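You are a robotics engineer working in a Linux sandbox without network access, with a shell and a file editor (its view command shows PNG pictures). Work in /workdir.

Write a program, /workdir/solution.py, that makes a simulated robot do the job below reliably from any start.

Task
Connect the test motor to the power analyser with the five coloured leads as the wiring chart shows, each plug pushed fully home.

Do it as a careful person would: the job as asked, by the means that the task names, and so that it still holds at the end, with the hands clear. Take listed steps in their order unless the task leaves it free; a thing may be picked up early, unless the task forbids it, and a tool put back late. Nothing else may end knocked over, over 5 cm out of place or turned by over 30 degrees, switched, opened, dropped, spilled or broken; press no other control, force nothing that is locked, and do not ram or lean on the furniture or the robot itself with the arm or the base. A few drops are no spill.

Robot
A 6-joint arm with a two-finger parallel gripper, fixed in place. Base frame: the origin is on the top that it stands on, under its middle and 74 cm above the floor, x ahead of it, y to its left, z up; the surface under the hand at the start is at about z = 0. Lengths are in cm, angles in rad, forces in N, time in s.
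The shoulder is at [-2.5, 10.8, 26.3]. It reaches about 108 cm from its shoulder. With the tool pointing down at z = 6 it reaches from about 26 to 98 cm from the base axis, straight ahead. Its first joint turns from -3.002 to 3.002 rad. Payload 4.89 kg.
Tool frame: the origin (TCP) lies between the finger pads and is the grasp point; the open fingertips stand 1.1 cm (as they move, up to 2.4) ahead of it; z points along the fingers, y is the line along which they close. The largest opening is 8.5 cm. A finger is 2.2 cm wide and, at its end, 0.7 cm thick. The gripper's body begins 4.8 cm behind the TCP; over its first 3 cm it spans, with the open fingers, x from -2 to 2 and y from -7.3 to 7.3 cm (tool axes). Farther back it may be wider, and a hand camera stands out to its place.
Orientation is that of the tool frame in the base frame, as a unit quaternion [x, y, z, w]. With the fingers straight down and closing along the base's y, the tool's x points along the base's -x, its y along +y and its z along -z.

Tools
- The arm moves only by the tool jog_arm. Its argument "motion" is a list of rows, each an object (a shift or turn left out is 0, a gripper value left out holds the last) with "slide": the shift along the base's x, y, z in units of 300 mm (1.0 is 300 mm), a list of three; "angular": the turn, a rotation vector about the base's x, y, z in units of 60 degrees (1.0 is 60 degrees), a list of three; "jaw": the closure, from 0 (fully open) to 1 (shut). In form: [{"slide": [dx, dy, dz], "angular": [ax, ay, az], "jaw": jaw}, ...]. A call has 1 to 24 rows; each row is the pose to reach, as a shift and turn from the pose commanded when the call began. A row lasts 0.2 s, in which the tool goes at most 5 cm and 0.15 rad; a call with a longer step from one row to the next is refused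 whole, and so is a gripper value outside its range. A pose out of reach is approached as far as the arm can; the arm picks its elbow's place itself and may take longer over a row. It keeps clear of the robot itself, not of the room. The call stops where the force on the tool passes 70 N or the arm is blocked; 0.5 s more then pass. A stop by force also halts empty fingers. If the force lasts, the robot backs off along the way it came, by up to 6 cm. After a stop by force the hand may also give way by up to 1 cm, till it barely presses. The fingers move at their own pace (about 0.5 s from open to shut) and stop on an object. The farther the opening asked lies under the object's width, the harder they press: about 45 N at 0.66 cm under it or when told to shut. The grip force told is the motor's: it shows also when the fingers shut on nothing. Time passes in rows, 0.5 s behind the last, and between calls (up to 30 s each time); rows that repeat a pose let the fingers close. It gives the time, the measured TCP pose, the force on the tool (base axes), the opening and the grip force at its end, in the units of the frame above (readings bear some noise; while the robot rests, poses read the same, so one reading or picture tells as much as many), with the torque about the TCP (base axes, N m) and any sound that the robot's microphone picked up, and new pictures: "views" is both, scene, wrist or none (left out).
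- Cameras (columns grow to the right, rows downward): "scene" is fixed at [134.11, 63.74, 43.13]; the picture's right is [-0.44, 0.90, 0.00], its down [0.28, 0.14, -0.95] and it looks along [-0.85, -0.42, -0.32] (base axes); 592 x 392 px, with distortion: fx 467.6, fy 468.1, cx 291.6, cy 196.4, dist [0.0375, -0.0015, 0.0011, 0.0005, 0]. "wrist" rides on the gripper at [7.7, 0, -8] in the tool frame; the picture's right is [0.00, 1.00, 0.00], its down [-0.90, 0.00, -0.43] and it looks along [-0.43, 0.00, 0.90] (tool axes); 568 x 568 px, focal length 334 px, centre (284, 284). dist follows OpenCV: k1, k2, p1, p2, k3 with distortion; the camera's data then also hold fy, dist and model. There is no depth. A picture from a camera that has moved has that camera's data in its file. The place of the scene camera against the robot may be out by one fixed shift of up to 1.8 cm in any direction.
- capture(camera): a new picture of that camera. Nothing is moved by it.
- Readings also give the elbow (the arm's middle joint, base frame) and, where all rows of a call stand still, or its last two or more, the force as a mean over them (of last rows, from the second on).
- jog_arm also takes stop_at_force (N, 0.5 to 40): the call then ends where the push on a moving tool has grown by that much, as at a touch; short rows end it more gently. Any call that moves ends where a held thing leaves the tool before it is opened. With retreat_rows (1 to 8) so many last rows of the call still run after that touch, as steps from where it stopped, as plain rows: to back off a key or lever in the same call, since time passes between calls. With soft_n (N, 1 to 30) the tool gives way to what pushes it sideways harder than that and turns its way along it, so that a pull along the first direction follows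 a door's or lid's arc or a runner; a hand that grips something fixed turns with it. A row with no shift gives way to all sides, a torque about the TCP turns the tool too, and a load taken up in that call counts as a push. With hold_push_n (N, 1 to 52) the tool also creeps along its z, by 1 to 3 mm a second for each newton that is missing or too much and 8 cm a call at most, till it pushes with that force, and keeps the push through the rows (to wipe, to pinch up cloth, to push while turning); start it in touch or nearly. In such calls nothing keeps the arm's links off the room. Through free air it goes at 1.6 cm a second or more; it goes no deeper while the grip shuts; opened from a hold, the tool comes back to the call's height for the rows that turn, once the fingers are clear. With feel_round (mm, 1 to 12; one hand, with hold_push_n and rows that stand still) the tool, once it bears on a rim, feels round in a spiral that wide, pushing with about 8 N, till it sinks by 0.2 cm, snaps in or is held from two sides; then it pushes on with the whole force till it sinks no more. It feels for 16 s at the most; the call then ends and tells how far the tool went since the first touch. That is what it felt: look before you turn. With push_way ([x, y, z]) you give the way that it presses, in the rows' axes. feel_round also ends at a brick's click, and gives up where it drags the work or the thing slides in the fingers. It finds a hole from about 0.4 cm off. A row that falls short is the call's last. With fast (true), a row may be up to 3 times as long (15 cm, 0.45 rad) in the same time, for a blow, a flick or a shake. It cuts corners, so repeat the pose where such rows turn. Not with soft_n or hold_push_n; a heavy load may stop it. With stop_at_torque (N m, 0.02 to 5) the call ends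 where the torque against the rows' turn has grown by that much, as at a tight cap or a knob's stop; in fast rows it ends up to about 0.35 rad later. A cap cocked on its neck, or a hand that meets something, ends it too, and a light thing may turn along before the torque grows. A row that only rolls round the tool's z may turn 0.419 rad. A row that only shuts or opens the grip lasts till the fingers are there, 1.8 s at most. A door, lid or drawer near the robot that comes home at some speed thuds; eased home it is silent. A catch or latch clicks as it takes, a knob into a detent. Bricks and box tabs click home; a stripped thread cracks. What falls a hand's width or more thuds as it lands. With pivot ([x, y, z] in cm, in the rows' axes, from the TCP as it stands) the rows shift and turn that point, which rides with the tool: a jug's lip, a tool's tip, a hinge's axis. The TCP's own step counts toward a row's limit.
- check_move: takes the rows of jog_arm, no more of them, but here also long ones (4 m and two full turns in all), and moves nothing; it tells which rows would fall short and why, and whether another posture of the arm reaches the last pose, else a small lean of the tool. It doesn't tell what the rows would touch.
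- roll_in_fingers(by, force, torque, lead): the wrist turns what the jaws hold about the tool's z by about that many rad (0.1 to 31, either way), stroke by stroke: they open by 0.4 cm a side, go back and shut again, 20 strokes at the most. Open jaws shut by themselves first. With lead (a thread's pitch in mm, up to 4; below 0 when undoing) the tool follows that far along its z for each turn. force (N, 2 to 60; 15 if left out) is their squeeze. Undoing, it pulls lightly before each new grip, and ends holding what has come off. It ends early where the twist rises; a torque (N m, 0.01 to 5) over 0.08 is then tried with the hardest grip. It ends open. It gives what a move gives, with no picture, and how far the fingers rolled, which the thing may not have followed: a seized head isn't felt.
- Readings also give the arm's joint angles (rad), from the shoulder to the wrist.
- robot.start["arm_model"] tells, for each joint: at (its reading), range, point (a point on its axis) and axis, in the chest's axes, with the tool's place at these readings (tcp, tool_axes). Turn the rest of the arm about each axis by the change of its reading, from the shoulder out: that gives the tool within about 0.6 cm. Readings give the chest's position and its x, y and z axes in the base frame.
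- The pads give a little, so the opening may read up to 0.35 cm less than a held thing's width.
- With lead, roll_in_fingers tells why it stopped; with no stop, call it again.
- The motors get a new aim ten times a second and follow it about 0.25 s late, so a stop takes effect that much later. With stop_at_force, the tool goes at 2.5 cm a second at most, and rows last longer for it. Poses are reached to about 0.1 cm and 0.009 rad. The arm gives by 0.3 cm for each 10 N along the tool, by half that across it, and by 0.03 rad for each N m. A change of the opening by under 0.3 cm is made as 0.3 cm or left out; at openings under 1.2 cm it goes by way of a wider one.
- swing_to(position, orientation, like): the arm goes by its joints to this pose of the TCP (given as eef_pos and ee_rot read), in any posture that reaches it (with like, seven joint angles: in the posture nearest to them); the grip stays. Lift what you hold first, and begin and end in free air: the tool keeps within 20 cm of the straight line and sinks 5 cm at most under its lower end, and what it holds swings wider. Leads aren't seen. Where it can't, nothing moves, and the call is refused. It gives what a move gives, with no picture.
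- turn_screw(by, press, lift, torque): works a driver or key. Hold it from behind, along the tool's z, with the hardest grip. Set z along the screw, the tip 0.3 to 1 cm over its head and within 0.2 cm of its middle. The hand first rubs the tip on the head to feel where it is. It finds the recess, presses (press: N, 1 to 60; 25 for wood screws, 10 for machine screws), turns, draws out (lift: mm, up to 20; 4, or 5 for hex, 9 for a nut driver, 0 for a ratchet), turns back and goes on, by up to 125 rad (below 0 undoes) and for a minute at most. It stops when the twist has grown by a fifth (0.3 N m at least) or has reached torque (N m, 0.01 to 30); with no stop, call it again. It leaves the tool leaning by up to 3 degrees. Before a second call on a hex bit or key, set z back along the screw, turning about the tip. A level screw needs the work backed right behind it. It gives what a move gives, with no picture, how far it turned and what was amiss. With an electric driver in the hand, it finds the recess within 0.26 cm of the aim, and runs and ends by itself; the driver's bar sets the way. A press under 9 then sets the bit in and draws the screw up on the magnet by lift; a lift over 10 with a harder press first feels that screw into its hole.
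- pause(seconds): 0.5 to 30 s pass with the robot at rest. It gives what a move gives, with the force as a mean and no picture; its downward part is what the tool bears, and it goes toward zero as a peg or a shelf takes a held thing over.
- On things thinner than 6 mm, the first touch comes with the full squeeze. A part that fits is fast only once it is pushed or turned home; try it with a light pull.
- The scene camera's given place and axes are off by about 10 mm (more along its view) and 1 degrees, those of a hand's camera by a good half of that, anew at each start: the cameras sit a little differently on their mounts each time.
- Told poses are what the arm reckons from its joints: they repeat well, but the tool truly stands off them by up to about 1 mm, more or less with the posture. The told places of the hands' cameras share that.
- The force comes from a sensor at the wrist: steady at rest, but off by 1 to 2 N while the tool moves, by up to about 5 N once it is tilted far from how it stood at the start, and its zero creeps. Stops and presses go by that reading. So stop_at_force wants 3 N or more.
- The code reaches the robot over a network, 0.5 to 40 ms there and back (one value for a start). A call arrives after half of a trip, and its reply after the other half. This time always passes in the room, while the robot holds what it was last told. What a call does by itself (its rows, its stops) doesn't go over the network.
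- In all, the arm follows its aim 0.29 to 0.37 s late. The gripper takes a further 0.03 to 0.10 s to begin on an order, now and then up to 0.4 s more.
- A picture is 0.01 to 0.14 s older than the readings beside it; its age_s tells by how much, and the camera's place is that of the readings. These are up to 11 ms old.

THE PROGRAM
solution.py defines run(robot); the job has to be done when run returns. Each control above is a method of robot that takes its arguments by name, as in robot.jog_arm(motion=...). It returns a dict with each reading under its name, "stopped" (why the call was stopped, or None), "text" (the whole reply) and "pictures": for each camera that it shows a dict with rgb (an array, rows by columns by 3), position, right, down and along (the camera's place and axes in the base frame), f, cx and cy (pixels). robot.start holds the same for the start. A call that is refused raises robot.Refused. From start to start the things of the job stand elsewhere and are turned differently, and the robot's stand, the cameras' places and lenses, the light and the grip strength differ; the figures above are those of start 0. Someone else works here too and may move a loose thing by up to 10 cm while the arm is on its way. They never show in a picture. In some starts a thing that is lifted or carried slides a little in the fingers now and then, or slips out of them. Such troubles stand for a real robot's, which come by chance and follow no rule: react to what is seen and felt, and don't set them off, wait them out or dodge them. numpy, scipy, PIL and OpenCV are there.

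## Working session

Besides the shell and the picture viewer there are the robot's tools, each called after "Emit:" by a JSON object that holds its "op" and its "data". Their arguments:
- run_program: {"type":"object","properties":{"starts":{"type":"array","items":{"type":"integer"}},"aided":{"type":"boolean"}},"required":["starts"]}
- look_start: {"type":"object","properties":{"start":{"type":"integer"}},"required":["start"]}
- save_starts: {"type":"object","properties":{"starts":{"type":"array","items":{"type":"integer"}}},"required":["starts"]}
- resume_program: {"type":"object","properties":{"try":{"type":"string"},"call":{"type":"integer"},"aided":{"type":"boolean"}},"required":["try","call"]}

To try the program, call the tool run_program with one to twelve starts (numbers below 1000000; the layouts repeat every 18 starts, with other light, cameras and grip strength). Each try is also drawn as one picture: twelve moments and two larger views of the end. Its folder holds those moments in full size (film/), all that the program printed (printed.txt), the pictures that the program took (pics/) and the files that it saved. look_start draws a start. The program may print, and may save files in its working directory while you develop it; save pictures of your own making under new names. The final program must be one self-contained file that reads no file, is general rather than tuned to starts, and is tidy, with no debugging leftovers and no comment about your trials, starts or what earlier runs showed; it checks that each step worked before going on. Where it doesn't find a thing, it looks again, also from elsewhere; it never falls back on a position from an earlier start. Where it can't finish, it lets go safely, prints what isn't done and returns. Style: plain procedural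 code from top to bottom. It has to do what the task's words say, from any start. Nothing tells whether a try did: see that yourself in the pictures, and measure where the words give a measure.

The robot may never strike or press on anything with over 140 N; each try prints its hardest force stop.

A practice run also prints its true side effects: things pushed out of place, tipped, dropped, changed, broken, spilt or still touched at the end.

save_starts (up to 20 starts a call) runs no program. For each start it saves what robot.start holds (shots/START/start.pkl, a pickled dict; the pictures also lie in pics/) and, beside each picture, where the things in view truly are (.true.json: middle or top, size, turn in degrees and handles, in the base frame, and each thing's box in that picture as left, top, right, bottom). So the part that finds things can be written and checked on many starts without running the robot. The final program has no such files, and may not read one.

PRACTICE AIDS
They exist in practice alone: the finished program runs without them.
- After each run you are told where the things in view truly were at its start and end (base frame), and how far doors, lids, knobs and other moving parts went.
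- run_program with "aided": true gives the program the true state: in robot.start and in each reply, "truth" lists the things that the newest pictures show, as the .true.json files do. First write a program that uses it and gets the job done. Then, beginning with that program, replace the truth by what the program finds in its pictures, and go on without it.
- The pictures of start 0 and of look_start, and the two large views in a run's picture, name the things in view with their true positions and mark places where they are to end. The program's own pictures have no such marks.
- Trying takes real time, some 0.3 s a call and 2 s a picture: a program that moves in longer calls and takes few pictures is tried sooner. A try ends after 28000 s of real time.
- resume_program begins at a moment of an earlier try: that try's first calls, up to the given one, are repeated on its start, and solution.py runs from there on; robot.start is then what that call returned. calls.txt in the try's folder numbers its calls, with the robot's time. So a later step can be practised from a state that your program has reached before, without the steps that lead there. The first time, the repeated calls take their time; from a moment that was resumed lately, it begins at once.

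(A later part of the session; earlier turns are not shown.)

```bash
cd /workdir && ls && ls runs && wc -l src/*.py && python3 sm.py '012*'
```

```text
__pycache__
base.py
build.sh
dv.py
e1.py
ed.py
ev_pin.py
ev_plugs.py
geo.py
mont.py
nt.sh
pics
rng.sh
runs
shots
sm.py
solution.py
src
src_008
src_011
src_old
start0
t1.py
t10.py
t11.py
t12.py
t2.py
t3.py
t4.py
t5.py
t6.py
t7.py
t8.py
t9.py
v
vm.py
002_start9
003_start0
004_start0
004_start1
004_start2
004_start3
004_start4
004_start5
004_start6
004_start7
004_start8
005_start0
006_start0
006_start10
006_start15
006_start9
007_start17
007_start7
008_start0
008_start15
008_start17
008_start5
008_start7
008_start9
009_start12
009_start3
009_start7
009_start9
010_start11
010_start12
010_start6
010_start7
011_start19
011_start20
011_start22
011_start23
011_start25
011_start26
011_start27
011_start28
011_start29
011_start31
011_start32
011_start34
012_start36
012_start42
012_start47
012_start49
012_start51
012_start53
  107 src/a_head.py
  111 src/b_move.py
  112 src/c_plugs.py
  139 src/d_panels.py
  119 src/e_bench.py
   67 src/f_grip.py
  175 src/g_insert.py
  196 src/h_carry.py
   96 src/m_main.py
   79 src/z_dev.py
 1201 total
012_start36  |14 red DROPl  |31 yel A  |51 yel DROPc  |65 yel U  |83 gre DROPl  |100 bla GUARD  |122 bla DROPc  |135 bla FRAME  |153 blu DROPh  |166 blu COM  |187 blu DROPc  |200 blu N  |219 red DROPl  |235 gre B  |256 gre DROPc  |269 gre- w0.32 drag  |281 gre- w0.23 drag  |294 gre- w0.23 drag  |304 gre V!-0.13 F0.51 V slid gapV w0.76 w0.76  |356 red DROPl  |373 red C  |393 red DROPc  |407 red W
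012_start42  |14 red DROPl  |30 yel U  |51 yel DROPc  |65 yel A  |83 gre DROPl  |100 red W  |121 red DROPc  |135 red C  |153 blu DROPh  |167 gre V  |188 gre DROPc  |202 gre- w0.23 drag  |212 gre B  |230 blu DROPh  |244 blu N  |265 blu DROPc  |279 blu COM  |296 bla- w0.29 spread  |309 bla DROPl  |325 bla FRAME F0.7 FRAME!-0.75 F0.33  |351 bla DROPc  |365 bla GUARD
012_start47  |25 red DROPl  |41 yel A  |62 yel DROPc  |76 yel U  |94 gre DROPl  |111 bla GUARD  |132 bla DROPc  |145 bla FRAME  |163 blu DROPl  |178 red C  |198 red DROPc  |211 red W  |229 gre DROPh  |242 blu COM  |263 blu DROPc  |276 blu N  |294 gre DROPh  |309 gre STOP laid  |323 gre B  |343 gre DROPc  |357 gre V gapU gapW w0.72 gapW
012_start49  |14 red DROPl  |31 yel A  |52 yel DROPc  |66 yel U!0.15 F1.38  |86 gre DROPl  |102 bla GUARD  |123 bla DROPc  |136 bla FRAME!0.36 F1.18  |157 blu DROPh  |171 red C  |192 red DROPc  |205 red W  |223 gre noplan  |226 blu DROPh  |240 blu COM  |261 blu DROPc  |274 blu N  |293 gre noplan  |298 gre- w0.24 spread  |311 gre DROPl  |327 gre B  |347 gre DROPc  |361 gre hit  |370 gre- w0.24 drag  |382 gre- w0.31 drag  |393 gre- w0.29 drag  |406 gre STOP laid  |419 gre hit  |430 gre-  |434 gre-  |437 gre- w0.31 drag  |448 gre V
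012_start51  |14 red DROPl  |30 yel A  |50 yel DROPc  |64 yel U F1.56  |86 gre DROPl  |103 bla GUARD  |124 bla DROPc  |137 bla FRAME  |155 blu DROPl  |170 red hit  |179 gre B  |199 gre DROPc  |213 gre gone  |217 gre-  |222 blu COM  |243 blu DROPc  |256 blu N  |274 gre gone  |277 gre- w0.29 drag  |289 red DROPh  |306 red C  |327 red DROPc  |340 red W  |358 gre- w0.35 drag  |369 gre DROPc  |385 gre V
012_start53  |14 red DROPl  |31 yel A  |53 yel DROPc  |67 yel- w0.32 drag  |77 yel U  |95 gre DROPh  |109 bla GUARD  |130 bla DROPc  |143 bla FRAME  |161 red DROPh  |175 red C  |197 red DROPc  |211 red W  |229 gre hit  |238 blu- w0.27 spread  |250 blu DROPl  |266 blu laid  |286 blu COM  |308 blu DROPc  |321 blu-  |325 blu- w0.19 drag  |339 blu AUDIT8.0/9 AUDIT7.9/9 STOP laid  |352 blu nopin laid  |368 gre hit  |379 blu-  |382 blu- w0.27 drag  |396 blu STOP laid  |410 gre- w0.27 spread  |422 gre B  |443 gre DROPc  |456 gre V  |475 blu hit  |483 blu gone  |487 blu- nopinch  |492 blu hit  |500 blu- nopinch  |503 blu- nopinch  |506 blu- nopinch  |510 blu- nopinch  |513 blu- nopinch  |516 blu- nopinch  |518 blu- nopinch  |523 blu- nopinch  |526 blu- nopinch  |528 blu- nopinch  |531 blu- nopinch  |536 blu- nopinch  |538 blu- nopinch  |541 blu- nopinch  |544 blu- nopinch  |548 blu- nopinch  |551 blu- nopinch  |554 blu- nopinch  |556 blu- nopinch  |561 blu- nopinch  |564 blu- nopinch  |566 blu- nopinch  |569 blu- nopinch  |574 blu- nopinch  |576 blu- nopinch
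```

```bash
cd /workdir && cat src/a_head.py src/b_move.py
```

```text
"""Wire the test motor to the power analyser with the five coloured leads.

Lengths are in cm, angles in rad.  A hand pose is [x, y, z, heading, lean]: the TCP, the
direction in which a held pin points, and how far the fingers lean that way from straight
down.  A plug pose is [x, y, z, heading, pitch] of the middle of its body.
"""
import cv2
import numpy as np
from scipy.optimize import least_squares
from scipy.spatial.transform import Rotation

# The wiring chart, and the socket labels from left to right as one faces each panel.
CHART = {"yellow": ("U", "A"), "green": ("V", "B"), "red": ("W", "C"),
         "blue": ("N", "COM"), "black": ("FRAME", "GUARD")}
MOTOR_LABELS = ("U", "V", "W", "N", "FRAME")
ANALYSER_LABELS = ("GUARD", "COM", "A", "B", "C")

SOCKET_PITCH, SOCKET_HEIGHT, BENCH_DEPTH = 3.6, 4.57, 32.5
BODY_HALF, BODY_RADIUS, PIN_LENGTH, PIN_RADIUS, LYING_HEIGHT = 1.7, 0.67, 1.6, 0.2, 0.65
CAMERA_IN_TOOL = np.array([7.7, 0.0, -8.0])
CAMERA_AXES_IN_TOOL = np.array([[0, -0.9026, -0.4305], [1, 0, 0], [0, -0.4305, 0.9026]])
LEAN, OPENING, FINGER_END = 0.3, 2.4, 2.4
HAND_LENGTH, WRIST_LINK, WRIST_OFFSET, WRIST_RANGE = 24.2, 10.0, 12.7, 2.92
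UPPER_ARM, FOREARM, NEAREST_WRIST, FARTHEST_WRIST = 42.5, 39.2, 29.5, 79.5
HANG_HEIGHT, HANG_LEAN, TRAVEL_HEIGHT = 53.0, 0.8, 19.0
SEAT_TOLERANCE, ROUNDS = 0.12, 60

# Sets of places from which to look over the bench: along the panels, and out in front of them.
SURVEYS = (((-18, 14), (16, 14)), ((-28, 12), (-2, 12), (24, 12)), ((-24, 18), (2, 8), (22, 18)))

# The hand's outline as boxes in the tool frame: x from, x to, half width, z from, z to.
HAND_BOXES = ((-1.1, 1.1, 2.6, -1.5, 2.4), (-1.7, 1.7, 4.8, -4.5, -1.5), (-2.2, 2.2, 7.0, -10, -4.5),
              (-6, -4, 2.5, -13, -8.3), (-4.3, 4.3, 4.3, -22, -10), (5, 10.8, 4.0, -13, -8.3))
HAND_POINTS = np.array([[x, y, z] for x0, x1, half, z0, z1 in HAND_BOXES for x in np.linspace(x0, x1, 4)
                        for y in np.linspace(-half, half, 7) for z in np.linspace(z0, z1, 4)])
UP = np.array([0.0, 0.0, 1.0])


# ---------------------------------------------------------------- geometry

def wrap(angle):
    return (angle + np.pi) % (2 * np.pi) - np.pi


def unit(v):
    return v / np.maximum(np.linalg.norm(v, axis=-1, keepdims=True), 1e-9)


def direction(heading, pitch=0.0):
    heading, pitch = np.broadcast_arrays(heading, pitch)
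    return np.stack([np.cos(heading) * np.cos(pitch), np.sin(heading) * np.cos(pitch), np.sin(pitch)], -1)


def tool_axes(heading, lean):
    x, z = -direction(heading, lean), direction(heading, lean - np.pi / 2)
    return np.column_stack([x, np.cross(z, x), z])


def camera(view, mount):
    """Place and axes of the hand camera, corrected by the calibrated mount."""
    place = view["tcp"] + view["tool"] @ (CAMERA_IN_TOOL + mount[:3])
    return place, view["tool"] @ CAMERA_AXES_IN_TOOL @ Rotation.from_rotvec(mount[3:]).as_matrix()


def project(view, mount, points):
    place, axes = camera(view, mount)
    local = (points - place) @ axes
    return local[..., :2] / np.maximum(local[..., 2:], 0.1) * view["f"] + view["centre"]


def on_level(view, mount, pixels, height):
    """Where the rays through these pixels meet a level plane."""
    place, axes = camera(view, mount)
    flat = (np.asarray(pixels, float) - view["centre"]) / view["f"]
    rays = np.concatenate([flat, np.ones_like(flat[..., :1])], -1) @ axes.T
    return place + rays * ((height - place[2]) / np.minimum(rays[..., 2:], -1e-3))


def sample(image, pixels):
    grid = pixels.reshape(-1, pixels.shape[-2], 2).astype(np.float32)
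    return cv2.remap(image, grid[..., 0], grid[..., 1], cv2.INTER_LINEAR).reshape(pixels.shape[:-1] + image.shape[2:])


def peaks(image, size, least):
    """Pixels of the local maxima, strongest first."""
    rows, cols = np.nonzero((image >= cv2.dilate(image, np.ones((size, size)))) & (image > least))
    return np.column_stack([cols, rows])[np.argsort(-image[rows, cols])]


def ramp(value, low, high):
    return np.clip((value - low) / (high - low), 0, 1)


def make_view(reply):
    picture = reply["pictures"]["wrist"]
    axes = np.column_stack([picture["right"], picture["down"], picture["along"]])
    rgb = picture["rgb"].astype(np.float32)
    rows, cols = np.indices(rgb.shape[:2])
    gap = max(reply["width"] / 2 - 0.8, 0) * picture["f"] / 12
    clear = (rows < 308) | ((np.abs(cols - picture["cx"]) < gap) & (rows < 510))
    # The bench is the warmest large surface in sight.
    pixels = cv2.blur(rgb, (9, 9))[:308:6, ::6].reshape(-1, 3) + 1
    order = np.argsort(pixels[:, 2] / pixels[:, 0])
    bench = np.median(pixels[order[len(order) // 8:len(order) // 2]], 0)
    return {"rgb": rgb, "grey": rgb.mean(2), "bench": bench, "clear": clear.astype(np.float32), "masks": {},
            "f": picture["f"], "centre": np.array([picture["cx"], picture["cy"]]), "tcp": np.array(reply["eef_pos"], float),
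            "tool": Rotation.from_matrix(axes @ CAMERA_AXES_IN_TOOL.T).as_matrix()}


# ---------------------------------------------------------------- moving

def arm_posture(job, pose):
    """The angle of the arm's first joint, and the wrist's middle and the forearm's end as seen from the shoulder."""
    fingers = direction(pose[3], pose[4] - np.pi / 2)
    wrist = pose[:3] - HAND_LENGTH * fingers - job["shoulder"]
    turn = np.arctan2(wrist[1], wrist[0]) - np.arcsin(min(WRIST_OFFSET / np.hypot(*wrist[:2]), 1))
    side = direction(turn + np.pi / 2)
    return turn, wrist, wrist - WRIST_OFFSET * side - WRIST_LINK * unit(np.cross(fingers, side))


def wrist_heading(job, pose):
    """The pose's heading, give or take whole turns, as the wrist can take it."""
    turn = arm_posture(job, pose)[0]
    return turn + np.clip(wrap(pose[3] - turn), -WRIST_RANGE, WRIST_RANGE)


def reach_error(job, pose):
    """How far a hand pose lies beyond the arm's reach (above 0) or too near its base (below 0)."""
    turn, wrist, forearm_end = arm_posture(job, pose)
    # The upper arm can lean back only so far before it meets the robot's body.
    rearmost_elbow = UPPER_ARM * direction(turn, np.pi / 2 + np.interp(turn, [0.3, 0.55], [0.5, 0.22]))
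    cramped = min(np.hypot(*wrist[:2]) - NEAREST_WRIST, np.linalg.norm(forearm_end - rearmost_elbow) - FOREARM, 0)
    return max(np.linalg.norm(forearm_end) - FARTHEST_WRIST, 0) + cramped


def into_reach(job, pose):
    pose = np.array(pose, float)
    for _ in range(6):
        error = reach_error(job, pose)
        if error == 0:
            break
        pose[:2] -= 1.1 * error * unit(pose[:2] - job["shoulder"][:2])
    return pose


def facing_pose(point, heading, back, height, lean):
    return np.array([*(point - back * direction(heading))[:2], height, heading, lean])


def raised(pose, height):
    return np.array([*pose[:2], height, *pose[3:]])


def take_reading(job, reply):
    axes = Rotation.from_quat(reply["ee_rot"]).as_matrix()
    near = reply["joint angles"][0] - reply["joint angles"][-1]
    heading = near + wrap(np.arctan2(-axes[0, 1], axes[1, 1]) - near)
    job["reply"], job["axes"] = reply, axes
    job["snapped"] = job["snapped"] or "snap" in reply.get("text", "")
    job["pose"] = np.array([*reply["eef_pos"], heading, np.arcsin(axes[:, 2] @ direction(heading))])


def plan_path(job, poses, step, gentle):
    """One hand pose for each row of motion, all in reach; a gentle path speeds up and slows down smoothly."""
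    path, last = [], job["pose"]
    for pose in poses:
        pose = np.array(pose, float)
        pose[3] = wrist_heading(job, into_reach(job, pose))
        line = np.array([last] + [into_reach(job, last + (pose - last) * share) for share in np.arange(1, 13) / 12])
        slides, turns = (np.linalg.norm(np.diff(part, axis=0), axis=1) for part in (line[:, :3], line[:, 3:]))
        effort = np.cumsum([0, *np.maximum(slides / step, turns / 0.125) + 1e-6])
        rows = int(np.ceil(effort[-1]))
        shares = np.arange(1, rows + 1) / rows
        if gentle:
            shares = (1 - np.cos(np.linspace(0, np.pi, max(int(1.6 * rows) + 2, 17))[1:])) / 2
        path += list(np.column_stack([np.interp(shares * effort[-1], effort, column) for column in line.T]))
        last = line[-1]
    return path


def move(job, poses, opening=None, settle=0, step=4.2, gentle=False, **options):
    """Go through the hand poses, straight as far as the reach allows; tells whether the hand got there."""
    path = plan_path(job, poses, step, gentle)
    path += path[-1:] * settle
    audit(job, path)  # DEV
    views = options.pop("views", "none")
    while path:
        rows = [np.concatenate([(p[:3] - job["pose"][:3]) / 30,
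                                Rotation.from_matrix(tool_axes(*p[3:]) @ job["axes"].T).as_rotvec() * 3 / np.pi])
                for p in path[:24]]
        parts = int(np.ceil(max(np.linalg.norm(rows[0][:3]) / 0.165, np.linalg.norm(rows[0][3:]) / 0.142, 1)))
        rows = rows[:25 - parts]
        goal, path = path[len(rows) - 1], path[len(rows):]
        motion = [{"slide": row[:3].tolist(), "angular": row[3:].tolist()}
                  for row in [rows[0] * i / parts for i in range(1, parts)] + rows]
        if opening is not None:
            motion[0]["jaw"] = float(1 - opening / 8.5)
        take_reading(job, job["robot"].jog_arm(motion=motion, views="none" if path else views, **options))
        if job["reply"]["stopped"] or np.linalg.norm(goal[:3] - job["pose"][:3]) > 2.5:
            return False
    return True


def look_from(job, *poses, opening=None):
    move(job, poses, opening=opening, settle=2, views="wrist")
    pictures = job["reply"].get("pictures") or job["robot"].capture(camera="wrist")["pictures"]
    return make_view({**job["reply"], "pictures": pictures})


def look_down(job, point, heading, height):
    """A picture of a point on the bench from as steeply as the arm can see it, going there above the devices."""
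    poses = []
    for lean in (-0.13, 0.05, 0.2, 0.35, 0.5):
        lens = tool_axes(0, lean) @ CAMERA_IN_TOOL
        poses.append(facing_pose(point, heading, lens[0] + (height + lens[2]) * np.tan(lean + 0.13), height, lean))
    pose = min(poses, key=lambda pose: max(abs(reach_error(job, pose)), 6) + pose[4])
    rise = [raised(job["pose"], TRAVEL_HEIGHT)] if job["pose"][2] < TRAVEL_HEIGHT - 1 else []
    return look_from(job, *rise, pose, opening=OPENING)
```

```bash
cd /workdir && cat src/c_plugs.py src/d_panels.py
```

```text
# ---------------------------------------------------------------- seeing plugs

def closed(image, width):
    """The image with all dark marks narrower than this filled in."""
    size = int(width) | 1
    return cv2.morphologyEx(cv2.GaussianBlur(image, (0, 0), 1.0), cv2.MORPH_CLOSE, np.ones((size, size)))


def colour_mask(view, colour):
    """How much each pixel looks like a lead of this colour, from 0 to 1."""
    if not view["masks"]:
        balanced = view["rgb"] / view["bench"]
        r, g, b = cv2.split(cv2.GaussianBlur(balanced, (0, 0), 0.6))
        masks = {"yellow": ramp((np.minimum(r, 1.25 * g) - b) / (r + 0.12), 0.32, 0.58),
                 "red": ramp((r - np.maximum(g, b)) / (r + 0.12), 0.22, 0.50),
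                 "green": ramp((g - np.maximum(r, 0.75 * b)) / (g + 0.12), 0.10, 0.32),
                 "blue": ramp((b - np.maximum(r, g)) / (b + 0.12), 0.18, 0.40)}
        # Black plastic is darker and cooler than a shadow; a thin, blurred cable is known by its sharp dip.
        bright = cv2.GaussianBlur(balanced, (0, 0), 0.45).mean(2)
        soft = cv2.GaussianBlur(balanced, (0, 0), 1.1)
        per_cm = view["f"] / (view["tcp"][2] + 8)
        around, close_by = (closed(bright, width * per_cm) + 0.02 for width in (4.0, 0.8))
        tint = np.clip(np.log((soft[..., 2] + 0.02) / (soft[..., 0] + 0.02)), -0.1, 0.2)
        far = ramp(per_cm, 11, 8)
        dark = ramp(bright / around - 0.8 * tint - 0.02 * far, 0.36, 0.2)
        dip = far * ramp(bright / close_by, 0.8, 0.55) * ramp(bright / around, 0.68, 0.48)
        chroma = np.maximum(np.ptp(soft, axis=2), 1.6 * (soft[..., 1:].max(2) - soft[..., 0])) / around
        masks["black"] = np.maximum(dark, dip) * ramp(chroma + 0.06 * far, 0.23, 0.16)
        view["masks"] = {name: mask.astype(np.float32) for name, mask in masks.items()}
    return view["masks"][colour]


def outline(poses, place, margin):
    """Points just inside and just outside each plug's silhouette: [poses, points, 3] twice."""
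    axis = direction(poses[:, 3], poses[:, 4])[:, None]
    sight = unit(poses[:, None, :3] - place)
    side = unit(np.cross(axis, sight))
    facing = np.sum(axis * sight, -1, keepdims=True)
    onward = np.cross(axis, side) * np.where(facing >= 0, 1, -1)
    marks = [(t, s * BODY_RADIUS, 0, 0, s) for t in np.linspace(-1.5, 1.5, 8) for s in (-1, 1)]
    marks += [(-BODY_HALF - t, s * (0.45 - 0.15 * t), 0, 0, s) for t in (0.55, 0.85) for s in (-1, 1)]
    marks += [(BODY_HALF, s * BODY_RADIUS * c, BODY_RADIUS * np.sqrt(1 - c * c), 1, 0)
              for c in (0.45, 0.6, 0.75) for s in (-1, 1)]
    marks += [(-BODY_HALF, s * BODY_RADIUS * c, -BODY_RADIUS * np.sqrt(1 - c * c), -1, 0)
              for c in (0.8, 0.9) for s in (-1, 1)]
    along, across, round_, out_along, out_across = np.array(marks).T[:, None, :, None]
    edge = poses[:, None, :3] + along * axis + across * side + round_ * onward
    normal = out_along * unit(axis - facing * sight) + out_across * side
    return edge - margin * normal, edge + margin * normal


def plug_score(view, mount, colour, poses, margin):
    """How well plugs at these poses explain the picture, from about 0 to 1."""
    mask = colour_mask(view, colour)
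    place = camera(view, mount)[0]
    inner, outer = (project(view, mount, p) for p in outline(poses, place, margin))
    axis = direction(poses[:, 3], poses[:, 4])[:, None]
    spine = project(view, mount, poses[:, None, :3] + np.linspace(-2.9, 1.4, 10)[:, None] * axis)
    pin = project(view, mount, poses[:, None, :3] + np.array([[2.7], [2.9], [3.1]]) * axis)
    edges = np.mean((sample(mask, inner) - sample(mask, outer)) * sample(view["clear"], inner), 1)
    filled = np.mean(sample(mask, spine) * sample(view["clear"], spine), 1)
    ended = 1 - np.mean(sample(mask, pin), 1) * (colour != "yellow")
    return 0.7 * edges + 0.3 * filled * (0.5 + 0.5 * ended)


def climb(score, start, spread, rounds=10, crowd=160):
    """Cross-entropy search; score(candidates, share of the way still to go) is maximised."""
    rng = np.random.default_rng(0)
    best, spread = np.array(start, float), np.array(spread, float)
    noise = rng.normal(size=(crowd, len(best))) * spread
    for i in range(rounds):
        tried = best + noise
        elite = tried[np.argsort(-score(tried, 1 - i / (rounds - 1)))[:crowd // 8]]
        noise = rng.normal(size=(crowd, len(elite))) @ (elite - 0.7 * elite.mean(0) - 0.3 * best) * 1.15 / np.sqrt(len(elite))
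        best = elite.mean(0)
    return best, score(best[None], 0.0)[0]


def margin_for(view, mount, point, coarse):
    pixel = np.linalg.norm(point[:3] - camera(view, mount)[0]) / view["f"]
    return min(max(1.6 * pixel, 0.15) + 0.2 * coarse, 0.32)


def find_plugs(view, mount, colour, height=LYING_HEIGHT):
    """All level plugs of one colour in a picture, as (score, pose), best first."""
    mask = colour_mask(view, colour) * view["clear"]
    scale = view["f"] / max(camera(view, mount)[0][2] - height, 8) * 0.8
    blobs = cv2.GaussianBlur(mask, (0, 0), 0.45 * scale) - cv2.GaussianBlur(mask, (0, 0), 1.5 * scale)
    turns, shifts = np.meshgrid(np.radians(np.arange(0, 360, 10)), np.linspace(-1.6, 1.6, 9))
    found = []
    for pixel in peaks(blobs, int(1.2 * scale) | 1, 0.15)[:40]:
        point = on_level(view, mount, pixel, height)
        if np.linalg.norm(point - view["tcp"]) > 100 or any(np.linalg.norm(point - p[:3]) < 0.8 for _, p in found):
            continue
        poses = np.column_stack([point + shifts.reshape(-1, 1) * direction(turns.ravel()), turns.ravel(), 0 * turns.ravel()])
        scores = plug_score(view, mount, colour, poses, 0.32)
        if scores.max() < 0.4:
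            continue
        first = poses[scores.argmax()]
        for start in (first, first + [0, 0, 0, np.pi, 0]):
            pose, score = climb(lambda p, coarse: plug_score(view, mount, colour, p, margin_for(view, mount, point, coarse)),
                                start, [0.25, 0.25, 0, 0.1, 0], rounds=7, crowd=80)
            found.append((score, pose))
    kept = []
    for score, pose in sorted(found, key=lambda f: -f[0]):
        offsets = [pose[:3] - p[:3] for _, p in kept]
        if score > 0.45 and all(np.linalg.norm(np.cross(d, direction(p[3]))) > 1.0 or np.linalg.norm(d) > 3.0
                                for d, (_, p) in zip(offsets, kept)):
            kept.append((score, pose))
    return kept


# ---------------------------------------------------------------- seeing sockets

def ring_match(view, mount, centre, heading, reach):
    """Best fit of a socket's white ring within reach of a point on a panel: (score, point)."""
    per_cm, rightward = 20, direction(heading - np.pi / 2)
    half = int((reach + 1.15) * per_cm)
    steps = np.arange(-half, half + 1) / per_cm
    patch = sample(view["grey"], project(view, mount, centre + steps[None, :, None] * rightward + steps[:, None, None] * UP))
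    radius = np.hypot(*np.meshgrid(*[np.arange(-23, 24) / per_cm] * 2))
    ring = ramp(radius, 0.38, 0.52) - 0.6 * ramp(radius, 0.83, 0.97) - 0.5 * ramp(radius, 0.3, 0.15)
    match = cv2.matchTemplate(patch, ring.astype(np.float32), cv2.TM_CCOEFF_NORMED, mask=(radius < 1.15).astype(np.float32))
    match = np.nan_to_num(match, nan=0, posinf=0, neginf=0)
    inner = match[1:-1, 1:-1]
    i, j = np.add(np.unravel_index(inner.argmax(), inner.shape), 1)
    fine = [np.clip(0.5 * (a - c) / min(a - 2 * b + c, -1e-6), -1, 1) for a, b, c in (match[i - 1:i + 2, j], match[i, j - 1:j + 2])]
    rise, shift = (np.array([i, j]) + fine - (len(match) - 1) / 2) / per_cm
    return match[i, j], centre + shift * rightward + rise * UP


def row_sockets(row):
    """The five socket mouths, left to right, of a row [x, y, z, heading]."""
    return row[:3] + np.arange(-2, 3)[:, None] * SOCKET_PITCH * direction(row[3] - np.pi / 2)


def find_rows(view, mount, heading):
    """Rows of five sockets in a picture taken from roughly in front of them."""
    grey = np.log(view["grey"] + 10)
    holes = (cv2.GaussianBlur(grey, (0, 0), 4.0) - cv2.GaussianBlur(grey, (0, 0), 1.6)) * view["clear"]
    rings = []
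    for point in on_level(view, mount, peaks(holes, 7, 0.05)[:900], SOCKET_HEIGHT):
        if np.linalg.norm(point - view["tcp"]) < 55:
            score, centre = ring_match(view, mount, point, heading, 0.25)
            if score > 0.62:
                rings.append((score, on_level(view, mount, project(view, mount, centre), SOCKET_HEIGHT)))
    points, rows = np.array([point for _, point in rings]), []
    for i, j in np.ndindex(len(rings), len(rings)):
        span = points[j] - points[i]
        row = np.array([*(points[i] + points[j]) / 2, np.arctan2(span[1], span[0]) + np.pi / 2])
        if abs(np.linalg.norm(span) - 4 * SOCKET_PITCH) < 1.2 and np.cos(row[3] - heading) > 0.6:
            gaps = np.linalg.norm(row_sockets(row)[:, None] - points, axis=2)
            if np.sum(gaps.min(1) < 0.7) == 5:
                rows.append((sum(rings[k][0] for k in gaps.argmin(1)), row))
    kept = []
    for _, row in sorted(rows, key=lambda r: -r[0]):
        if all(np.linalg.norm(row[:3] - other[:3]) > 12 for other in kept):
            kept.append(row)
    return kept


def fit_rows(views, mount, rows, reach):
    """Fit the socket rows and the camera's mount to the rings in all these views together."""
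    seen = []
    for view in views:
        for r, row in enumerate(rows):
            for k, socket in enumerate(row_sockets(row)):
                rim = project(view, mount, socket + np.array([[1, 1, 1], [-1, 1, -1], [1, -1, -1], [-1, -1, 1]]) * 0.7)
                if sample(view["clear"], rim).min() > 0.9:
                    score, centre = ring_match(view, mount, socket, row[3], reach)
                    if score > 0.72:
                        seen.append((view, r, k, project(view, mount, centre)))

    def errors(x):
        sockets = [row_sockets(row) for row in x[6:].reshape(-1, 4)]
        misses = [project(view, x[:6], sockets[r][k]) - pixel for view, r, k, pixel in seen]
        return np.concatenate(misses + [x[:3] / 1.0, x[3:6] / 0.02, (x[8::4] - SOCKET_HEIGHT) / 0.03])

    fit = least_squares(errors, np.concatenate([mount, *rows]), loss="soft_l1", x_scale="jac")
    return fit.x[:6], list(fit.x[6:].reshape(-1, 4)), len(seen), np.sqrt(np.mean(fit.fun[:2 * len(seen)] ** 2))


def display_greenness(view, mount, row):
    """The analyser has a green display over its sockets; the motor has none."""
    r, g, b = sample(view["rgb"], project(view, mount, row_sockets(row) + 5.2 * UP)).T
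    return np.median((g - b) / (g + 10) + (g - r) / (g + 10))


def guess_front(job, view):
    """Middle and mean heading of the plugs in a picture: the leads lie in front of the panels."""
    poses = np.array([pose for colour in CHART for score, pose in find_plugs(view, job["mount"], colour)[:2]
                      if score > 0.68 and has_pin(view, job["mount"], pose)])
    if len(poses) < 4:
        return None
    mean = direction(poses[:, 3]).mean(0)
    return np.median(poses[:, :3], 0), np.arctan2(mean[1], mean[0])


def has_pin(view, mount, pose):
    axis = direction(pose[3], pose[4])
    spots = pose[:3] + np.linspace(2.2, 3.1, 4)[:, None, None] * axis + np.linspace(-0.25, 0.25, 5)[:, None] * direction(pose[3] + np.pi / 2)
    r, g, b = np.moveaxis(sample(view["rgb"], project(view, mount, spots)), -1, 0)
    beside = pose[:3] + 2.8 * axis + np.array([[-1.0], [-0.8], [0.8], [1.0]]) * direction(pose[3] + np.pi / 2)
    r0, g0, b0 = np.median(sample(view["rgb"], project(view, mount, beside)), 0)
    warmth = (np.minimum(r, 1.25 * g) - b) / (r + 12) - (min(r0, 1.25 * g0) - b0) / (r0 + 12)
    return np.mean(warmth.max(1)) > 0.04


def find_panels(job):
    """Find both socket rows and calibrate the hand camera on them."""
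    move(job, [raised(job["pose"], 52)], opening=8.5)
    for over in ([55, 0], [55, 25], [55, -25], [75, 0], [40, 0]):
        front = guess_front(job, look_from(job, [*over, 52, 0, -0.2]))
        if front is None:
            continue
        front = guess_front(job, look_from(job, facing_pose(*front, 0, 50, -0.1))) or front
        middle, heading = front
        for aside, back in ((0, 12), (9, 12), (-9, 12), (0, 18), (0, 5)):
            view = look_from(job, facing_pose(middle + aside * direction(heading - np.pi / 2), heading, back, 26, 0.45))
            rows = find_rows(view, job["mount"], heading)[:2]
            if len(rows) == 2 and calibrate(job, view, rows):
                return True
            if rows:
                heading = rows[0][3]
        move(job, [raised(job["pose"], 52)])
    return False


def calibrate(job, first, rows):
    rows.sort(key=lambda row: display_greenness(first, job["mount"], row))
    views = [first]
    mount, rows, _, _ = fit_rows(views, job["mount"], rows, 0.6)
    for row, other in (rows, rows[::-1]):
        inward = np.sign((other - row)[:3] @ direction(row[3] + np.pi / 2))
        for turn, back, height, lean in ((0.8, 12, 14, 0.1), (0, 7, 8, 0.17), (0, 14, 10, 0.6), (-0.8, 12, 12, 0.35)):
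            point = row[:3] - 3 * abs(turn) * direction(row[3])
            views.append(look_from(job, facing_pose(point, row[3] + inward * turn, back, height, lean)))
        mount, rows, _, _ = fit_rows(views, mount, rows, 1.0)
    mount, rows, count, error = fit_rows(views, mount, rows, 0.3)
    note(job, "calib", mount.round(3), np.round(rows, 3).tolist(), count, round(error, 2))  # DEV
    if count < 25 or error > 1.5:
        return False
    job["mount"], job["rows"] = mount, rows
    job["sockets"] = {label: (socket, row[3]) for row, labels in zip(rows, (MOTOR_LABELS, ANALYSER_LABELS))
                      for label, socket in zip(labels, row_sockets(row))}
    job["origin"] = (rows[0][:3] + rows[1][:3]) / 2 * [1, 1, 0]
    job["heading"], job["out"] = rows[0][3], -direction(rows[0][3])
    along = direction(rows[0][3] + np.pi / 2)
    job["along"] = along * np.sign(along @ (job["origin"] - job["shoulder"]))
    return True
```

```bash
cd /workdir && cat src/e_bench.py src/f_grip.py src/g_insert.py
```

```text
# ---------------------------------------------------------------- room on the bench

def bench_point(job, along, out, height=0.0):
    """A point given by its place along the panels, away from the robot, and out in front of them."""
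    along, out, height = (np.asarray(v, float)[..., None] for v in (along, out, height))
    return job["origin"] + along * job["along"] + out * job["out"] + height * UP


def bench_place(job, points):
    return (points - job["origin"]) @ np.column_stack([job["along"], job["out"], UP])


def clearance(job, points):
    """Distance of each point from the devices, the seated plugs and the robot's stand."""
    motor, analyser = (bench_place(job, row[:3])[0] for row in job["rows"])
    stand = bench_place(job, job["shoulder"])
    boxes = [(analyser, -9, 10.2, 9, 13.2), (motor, -3, 9.7, 3, 9.2), (motor, -13, 12, 9.5, 14.2), (0, -10, 6, 10, 2),
             (stand[0], stand[1], 12, 12, 11), (stand[0], stand[1], 8, 8, 35)]
    boxes += [(bench_place(job, job["sockets"][label][0])[0], 2.4, 0.7, 2.4, 5.3) for label in job["seated"]]
    boxes = np.array(boxes)
    beyond = np.abs(bench_place(job, points)[..., None, :] - boxes[:, [0, 1, 0]] * [1, 1, 0]) - boxes[:, 2:]
    return np.linalg.norm(np.maximum(beyond, 0), axis=-1).min(-1)


def arm_clear(job, pose):
    """Whether the hand and the forearm keep clear of the devices in this pose."""
    hand = pose[:3] + HAND_POINTS @ tool_axes(*pose[3:]).T
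    forearm = job["shoulder"] + arm_posture(job, pose)[2] - 3 * UP
    return clearance(job, hand).min() > 0.7 and clearance(job, forearm) > 4.5


def hand_fits(job, pose):
    return reach_error(job, pose) == 0 and abs(reach_error(job, raised(pose, TRAVEL_HEIGHT))) < 5 and arm_clear(job, pose)


def in_sight(job, view, points):
    """Whether nothing fixed stands at these points or between them and the camera."""
    place = camera(view, job["mount"])[0]
    rays = points[..., None, :] + (place - points)[..., None, :] * np.linspace(0, 0.4, 9)[:, None]
    return clearance(job, rays).min(-1) > 0.3


def cover(job, view, points, colours=CHART):
    """How much of a lead in one of these colours the picture shows at each point."""
    mask = np.max([colour_mask(view, colour) for colour in colours], 0) * view["clear"]
    return sample(mask, project(view, job["mount"], points))


def strip(places, headings, lengthwise, sideways, height):
    """A grid of points laid out along each heading at each place: [places, lengthwise, sideways, 3]."""
    ahead, aside = (direction(headings + turn)[:, None, None] for turn in (0, np.pi / 2))
    level = places * [1, 1, 0] + height * UP
    return level[:, None, None] + lengthwise[:, None, None] * ahead + sideways[:, None] * aside


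def clutter(job, view, plug, shift):
    """How much cable lies where the fingers would close on a plug, and how much lies across it."""
    place, heading = plug[None, :3] + shift * direction(plug[3]), plug[None, 3]
    lengthwise, beside = np.linspace(-1.3, 1.3, 14), np.linspace(1.0, 2.1, 6)
    sight = unit(camera(view, job["mount"])[0] - plug[:3])
    beside = beside + 0.5 * abs(sight @ direction(plug[3] + np.pi / 2))
    sides = cover(job, view, strip(place, heading, lengthwise, np.concatenate([-beside, beside]), 0.4))
    return np.sort(sides.ravel())[-8:].mean()


def crossed(job, view, colour, plug, shift):
    """Whether another lead lies over the part of a plug that the fingers would take."""
    spots = strip(plug[None, :3] + shift * direction(plug[3]), plug[None, 3],
                  np.linspace(-1.2, 1.2, 25), np.linspace(-0.3, 0.3, 5), 1.3)
    other = cover(job, view, spots, [c for c in CHART if c != colour]) - cover(job, view, spots, [colour])
    return other.mean(-1).max() > 0.4


def free_room(job, views, colours, spots):
    """Distance of each spot from the nearest lead in these colours."""
    along, out = np.meshgrid(np.arange(-50, 50, 0.2), np.arange(-4, 32, 0.2))
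    points = bench_point(job, along, out, 0.3)
    taken = np.max([cover(job, view, points, colours) for view in views], 0)
    taken = cv2.GaussianBlur(taken, (0, 0), 1.0) > 0.3
    room = cv2.distanceTransform((~taken).astype(np.uint8), cv2.DIST_L2, 3) * 0.2
    return sample(room, (bench_place(job, spots)[..., :2] - [-50, -4]) / 0.2)


def room_for_plug(job, views, colours, spots, heading):
    """The least room beside plugs lying at these spots, and along the first stretch of their cable."""
    line = spots[:, None] + np.linspace(-4, 3, 8)[:, None] * direction(heading)
    return free_room(job, views, colours, line).min(1)


def survey(job):
    """Pictures from high above that together show all the bench in front of the panels, after a setback from elsewhere."""
    stops = [bench_point(job, along, out) for along, out in SURVEYS[sum(job["setbacks"].values()) % len(SURVEYS)]]
    if np.linalg.norm(stops[-1] - job["pose"][:3]) < np.linalg.norm(stops[0] - job["pose"][:3]):
        stops.reverse()
    return [look_down(job, stop, job["heading"], 40) for stop in stops]


def loose_plugs(job, views, colour):
    """The plugs of a lead that lie on the bench, as (view, pose), the clearest first."""
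    found = []
    for view in views:
        for score, pose in find_plugs(view, job["mount"], colour):
            along, out, _ = bench_place(job, pose[:3])
            if score > 0.6 and abs(along) < 55 and -20 < out < 40 and in_sight(job, view, pose[:3]):
                slant = unit(camera(view, job["mount"])[0] - pose[:3])[2]
                found.append((score + 0.3 * slant + 0.2 * has_pin(view, job["mount"], pose), view, pose))
    kept = []
    for _, view, pose in sorted(found, key=lambda f: -f[0]):
        if all(np.linalg.norm(pose[:3] - other[:3]) > 1.2 for _, other in kept):
            kept.append((view, pose))
    return kept[:2]


def open_ends(job, colour):
    """The sockets that a lead has still to go into, the one nearer the robot first."""
    labels = [label for label in CHART[colour] if label not in job["seated"]]
    return sorted(labels, key=lambda label: job["sockets"][label][0] @ job["along"])


# ---------------------------------------------------------------- taking a plug

def tips_height(lean):
    """Height of the TCP at which the fingertips touch the bench."""
    return FINGER_END * np.cos(lean) + 1.1 * abs(np.sin(lean))


def plan_grip(job, view, colour, plug):
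    """The best hand pose for taking a plug and its cost, or None if it can't be taken as it lies."""
    plans = []
    for shift in (-0.3, -0.7, 0.1):
        if crossed(job, view, colour, plug, shift):
            continue
        mess = clutter(job, view, plug, shift)
        for lean in (LEAN, 0.45, 0.6):
            height = tips_height(lean) + (0.42 if mess > 0.3 else 0.08)
            pose = facing_pose(plug[:3], plug[3], (height - LYING_HEIGHT) * np.tan(lean) - shift, height, lean)
            if hand_fits(job, pose):
                plans.append((2 * ramp(mess, 0.2, 0.6) + 0.5 * abs(shift + 0.3) + 2 * (lean - LEAN), pose))
                break
    return min(plans, key=lambda plan: plan[0], default=None)


def come_down(job, pose):
    """Lower the open fingers to a pose for gripping; tells whether nothing was in their way."""
    if not move(job, [raised(pose, TRAVEL_HEIGHT), raised(pose, 12), raised(pose, pose[2] + 4.3)], opening=OPENING):
        return False
    if move(job, [raised(pose, pose[2] + 0.9)], stop_at_force=6):
        move(job, [pose], step=0.3, settle=1, stop_at_force=4)
    note(job, "down", (job["pose"] - pose).round(2))  # DEV
    return job["pose"][2] < pose[2] + 0.25


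def grasp(job, pose):
    """Come down to a pose and shut the fingers; tells whether they could."""
    if not come_down(job, pose):
        return False
    shut = move(job, [raised(job["pose"], job["pose"][2] + 0.05 * bool(job["reply"]["stopped"]))], opening=0, settle=2)
    note(job, "shut", shut)  # DEV
    return shut


def let_go(job):
    """Open the fingers and take them up and a little back."""
    move(job, [job["pose"]], opening=OPENING, settle=1)
    move(job, [job["pose"] + [*(5 * UP - direction(job["pose"][3])), 0, 0]])


def holding(job):
    return 1.1 < job["reply"]["width"] < 1.48


def take_plug(job, colour, plug):
    """Look closely at a plug and grip it.  Returns how it sits in the hand, or None."""
    view = look_down(job, plug[:3], plug[3], TRAVEL_HEIGHT)
    near = [pose for _, pose in loose_plugs(job, [view], colour) if np.linalg.norm(pose[:3] - plug[:3]) < 2]
    plan = plan_grip(job, view, colour, near[0]) if near else None
    note(job, "close", colour, plug.round(2), np.round(near, 2), plan)  # DEV
    if plan is None:
        return None
    if grasp(job, plan[1]) and holding(job):
        middle = (near[0][:3] - job["pose"][:3]) @ job["axes"] * [1, 0, 1]
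        return {"middle": middle, "lean": job["pose"][4], "doubt": 1 + 2 * (plan[0] > 1)}
    let_go(job)
    return None


# ---------------------------------------------------------------- plugging in

def held_axis(lean):
    """Direction in the tool frame of a held pin that is level when the fingers lean this much."""
    return np.array([-np.cos(lean), 0, np.sin(lean)])


def pin_tip(grip):
    return grip["middle"] + (BODY_HALF + PIN_LENGTH) * held_axis(grip["lean"])


def pin_marks(job, view, grip):
    """Pixels at which a held pin comes out from behind the plug's body, and at which it ends."""
    axis, top = held_axis(grip["lean"]), held_axis(grip["lean"] - np.pi / 2)
    marks = np.array([grip["middle"] + BODY_HALF * axis + LYING_HEIGHT * top, pin_tip(grip) + PIN_RADIUS * top])
    return project(view, job["mount"], view["tcp"] + marks @ view["tool"].T)


def see_pin(job, view, colour, grip):
    """Find the held brass pin: (row where it begins, row where it ends, column), or None."""
    column, row = pin_marks(job, view, grip)[1]
    rows, columns = row + np.arange(-55, 45, 0.5), column + np.arange(-16, 16.1, 0.5)
    r, g, b = cv2.split(sample(view["rgb"], np.stack(np.meshgrid(columns, rows), -1)))
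    brass = np.clip((np.minimum(r, 1.25 * g) - b) / (r + 12), 0, 0.6)
    offsets = np.arange(-20, 21) / 2
    middle, left, right = (cv2.filter2D(brass, -1, (part / part.sum())[None])[:, 20:-20]
                           for part in (np.abs(offsets) <= 3, offsets <= -6.5, offsets >= 6.5))
    lines = middle - np.maximum(left, right)
    # A yellow body looks like brass too, but it is wide.
    body = np.nonzero((np.minimum(middle, np.minimum(left, right)) > 0.45).any(1))[0]
    lines[:body.max(initial=0)] = 0
    level = cv2.blur(lines, (1, 13)).max()
    if level < 0.1:
        return None
    sums = np.cumsum(lines - level / 2, 0)
    gains = sums - np.minimum.accumulate(sums, 0)
    end, best = np.unravel_index(gains.argmax(), gains.shape)
    begin = sums[:end + 1, best].argmin()
    return rows[begin] + 0.25 + 1.5 * (colour == "yellow"), rows[end] + 0.25, columns[best + 20]


def fit_grip(job, view, grip, seen, touch=None):
    """Correct how the plug sits in the hand by the seen pin and, after a miss, by where it met the panel."""
    def changed(x):
        return {**grip, "middle": grip["middle"] + x[:3], "lean": grip["lean"] + x[3]}

    def errors(x):
        begin, end = pin_marks(job, view, changed(x))
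        misses = [(end[1] - seen[1]) / 0.7, (end[1] - begin[1] - seen[1] + seen[0]) / 1.0, (end[0] - seen[2]) / 0.7]
        if touch is not None:
            misses.append((pin_tip(changed(x)) @ touch[0] - touch[1]) / 0.06)
        surprise = (x / (np.array([0.12, 0.1, 0.08, 0.03]) * grip["doubt"])) ** 2
        return np.concatenate([misses, np.sign(x) * np.sqrt(4 * np.sqrt(1 + surprise / 2) - 4)])

    return changed(least_squares(errors, np.full(4, 1e-3)).x)


def pin_pose(job, label, grip, depth):
    """The hand pose that holds the pin level and this deep in a socket."""
    socket, heading = job["sockets"][label]
    place = socket + depth * direction(heading) - tool_axes(heading, grip["lean"]) @ pin_tip(grip)
    return np.array([*place, heading, grip["lean"]])


def pin_depth(job, label, grip):
    socket, heading = job["sockets"][label]
    return (job["pose"][:3] + job["axes"] @ pin_tip(grip) - socket) @ direction(heading)


def push_home(job, label, grip):
    """Push the plug on in small steps until it has snapped in or slides in the fingers, then take the load off."""
    forward = direction(job["sockets"][label][1])
    for shift in [max(PIN_LENGTH + 0.4 - pin_depth(job, label, grip), 0.3)] + [0.3] * 9:
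        had_snapped, rows = job["snapped"], int(np.ceil(shift / 0.35))
        motion = [{"slide": (forward * shift * min(i + 1, rows) / rows / 30).tolist()} for i in range(rows + 1)]
        take_reading(job, job["robot"].jog_arm(motion=motion))
        pushed = -np.array(job["reply"]["ft_force"]) @ forward
        note(job, "push", round(pin_depth(job, label, grip), 2), job["snapped"])  # DEV
        slid = pin_depth(job, label, grip) > PIN_LENGTH + 0.8
        if job["reply"]["stopped"] or slid or pushed > (20 if had_snapped else 55):
            break
    take_reading(job, job["robot"].jog_arm(motion=[{"slide": (-forward * max(pushed, 0) / 70 / 30).tolist()}]))


def feel_for_hole(job, label, grip):
    """Circle a pin that bears on the panel until it sinks; tells whether it is in the hole."""
    before = pin_depth(job, label, grip)
    forward = direction(job["sockets"][label][1])
    take_reading(job, job["robot"].jog_arm(motion=[{}] * 4, hold_push_n=12, feel_round=6, push_way=forward.tolist()))
    note(job, "felt", round(before, 2), round(pin_depth(job, label, grip), 2))  # DEV
    return job["snapped"] or pin_depth(job, label, grip) > min(before + 0.7, max(before + 0.3, 0.9))


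def line_up(job, colour, grip, pose, touch=None):
    """Look at the held pin from this pose.  Returns how the plug sits in the hand, or None if it can't go in so."""
    view = look_from(job, pose)
    begin, end = pin_marks(job, view, grip)
    seen = see_pin(job, view, colour, grip)
    note(job, "pin", colour, seen, pin_marks(job, view, grip).round(1).tolist(), grip)  # DEV
    if not holding(job):
        return None
    if seen is None:
        hidden_by_body = end[1] - begin[1] < 5
        return grip if hidden_by_body else None
    aim = fit_grip(job, view, grip, seen, touch)
    note(job, "aim", (aim["middle"] - grip["middle"]).round(2), round(aim["lean"] - grip["lean"], 3))  # DEV
    return aim if 0.08 < aim["lean"] < 0.75 and np.linalg.norm(aim["middle"] - grip["middle"]) < 1 else None


def enter_socket(job, colour, label, grip):
    """Put the held pin into a socket.  Returns how the plug sits in the hand, or None if it didn't go in."""
    socket, heading = job["sockets"][label]
    job["snapped"] = False
    aim = line_up(job, colour, grip, pin_pose(job, label, grip, -1.5))
    for attempt in range(3):
        if aim is None:
            return None
        aim = spoil(job, aim, attempt)  # DEV
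        move(job, [pin_pose(job, label, aim, -0.7)], step=1.0, settle=1, stop_at_force=11)
        entered = move(job, [pin_pose(job, label, aim, 0.9)], step=0.25, stop_at_force=11)
        note(job, "in", label, attempt, round(pin_depth(job, label, aim), 2))  # DEV
        touch = direction(heading) @ job["axes"], (socket - job["pose"][:3]) @ direction(heading)
        if holding(job) and (entered or feel_for_hole(job, label, aim)):
            return aim
        back = job["pose"] - [*(direction(heading) * (max(pin_depth(job, label, aim), 0) + 1.5)), 0, 0]
        aim = line_up(job, colour, {**grip, "doubt": 3}, back, touch)
    return None


def seat_gap(job, view, colour, label):
    """How far the plug in a socket stands off the panel, or None if there is none."""
    socket, heading = job["sockets"][label]
    gaps = np.arange(-0.4, 1.3, 0.02)
    poses = np.array([[*(socket - (BODY_HALF + gap) * direction(heading)), heading, 0] for gap in gaps])
    scores = plug_score(view, job["mount"], colour, poses, 0.15)
    note(job, "seat", label, scores.max().round(2), gaps[scores.argmax()].round(2))  # DEV
    return np.average(gaps, weights=np.maximum(scores - scores.max() + 0.04, 0)) if scores.max() > 0.5 else None


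def check_seats(job):
    """Look at both panels and note which sockets hold their plug.  Returns how far each of these stands out."""
    gaps = {}
    for side, row in enumerate(job["rows"]):
        view = look_down(job, row[:3] + 5 * job["out"], row[3], TRAVEL_HEIGHT)
        seen = {labels[side]: seat_gap(job, view, colour, labels[side]) for colour, labels in CHART.items()}
        seen = {label: gap for label, gap in seen.items() if gap is not None}
        # A small offset that a whole row shares is the camera's.
        shared = np.clip(np.median([*seen.values(), 0, 0]), -0.08, 0.08)
        gaps.update({label: gap - shared for label, gap in seen.items()})
    job["seated"] = set(gaps)
    return gaps


def press_from_behind(job, label, gap):
    """Shut the fingers behind the body of a plug that stands out of its socket, and push it home by its shoulder."""
    grip = {"middle": np.array([BODY_HALF + 1.5, 0, -1.5]) @ tool_axes(0, 0.2), "lean": 0.2}
    job["snapped"] = False
    if grasp(job, pin_pose(job, label, grip, PIN_LENGTH - gap)):
        push_home(job, label, grip)
    let_go(job)


def mend_seats(job):
    """Press home all plugs that stand out of their sockets.  Returns the sockets where one still does."""
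    gaps = check_seats(job)
    for limit in (SEAT_TOLERANCE / 2, SEAT_TOLERANCE, SEAT_TOLERANCE):
        proud = [label for label in gaps if gaps[label] > limit]
        if not proud:
            break
        for label in proud:
            press_from_behind(job, label, gaps[label])
        gaps = check_seats(job)
    return [label for label in gaps if gaps[label] > SEAT_TOLERANCE]
```

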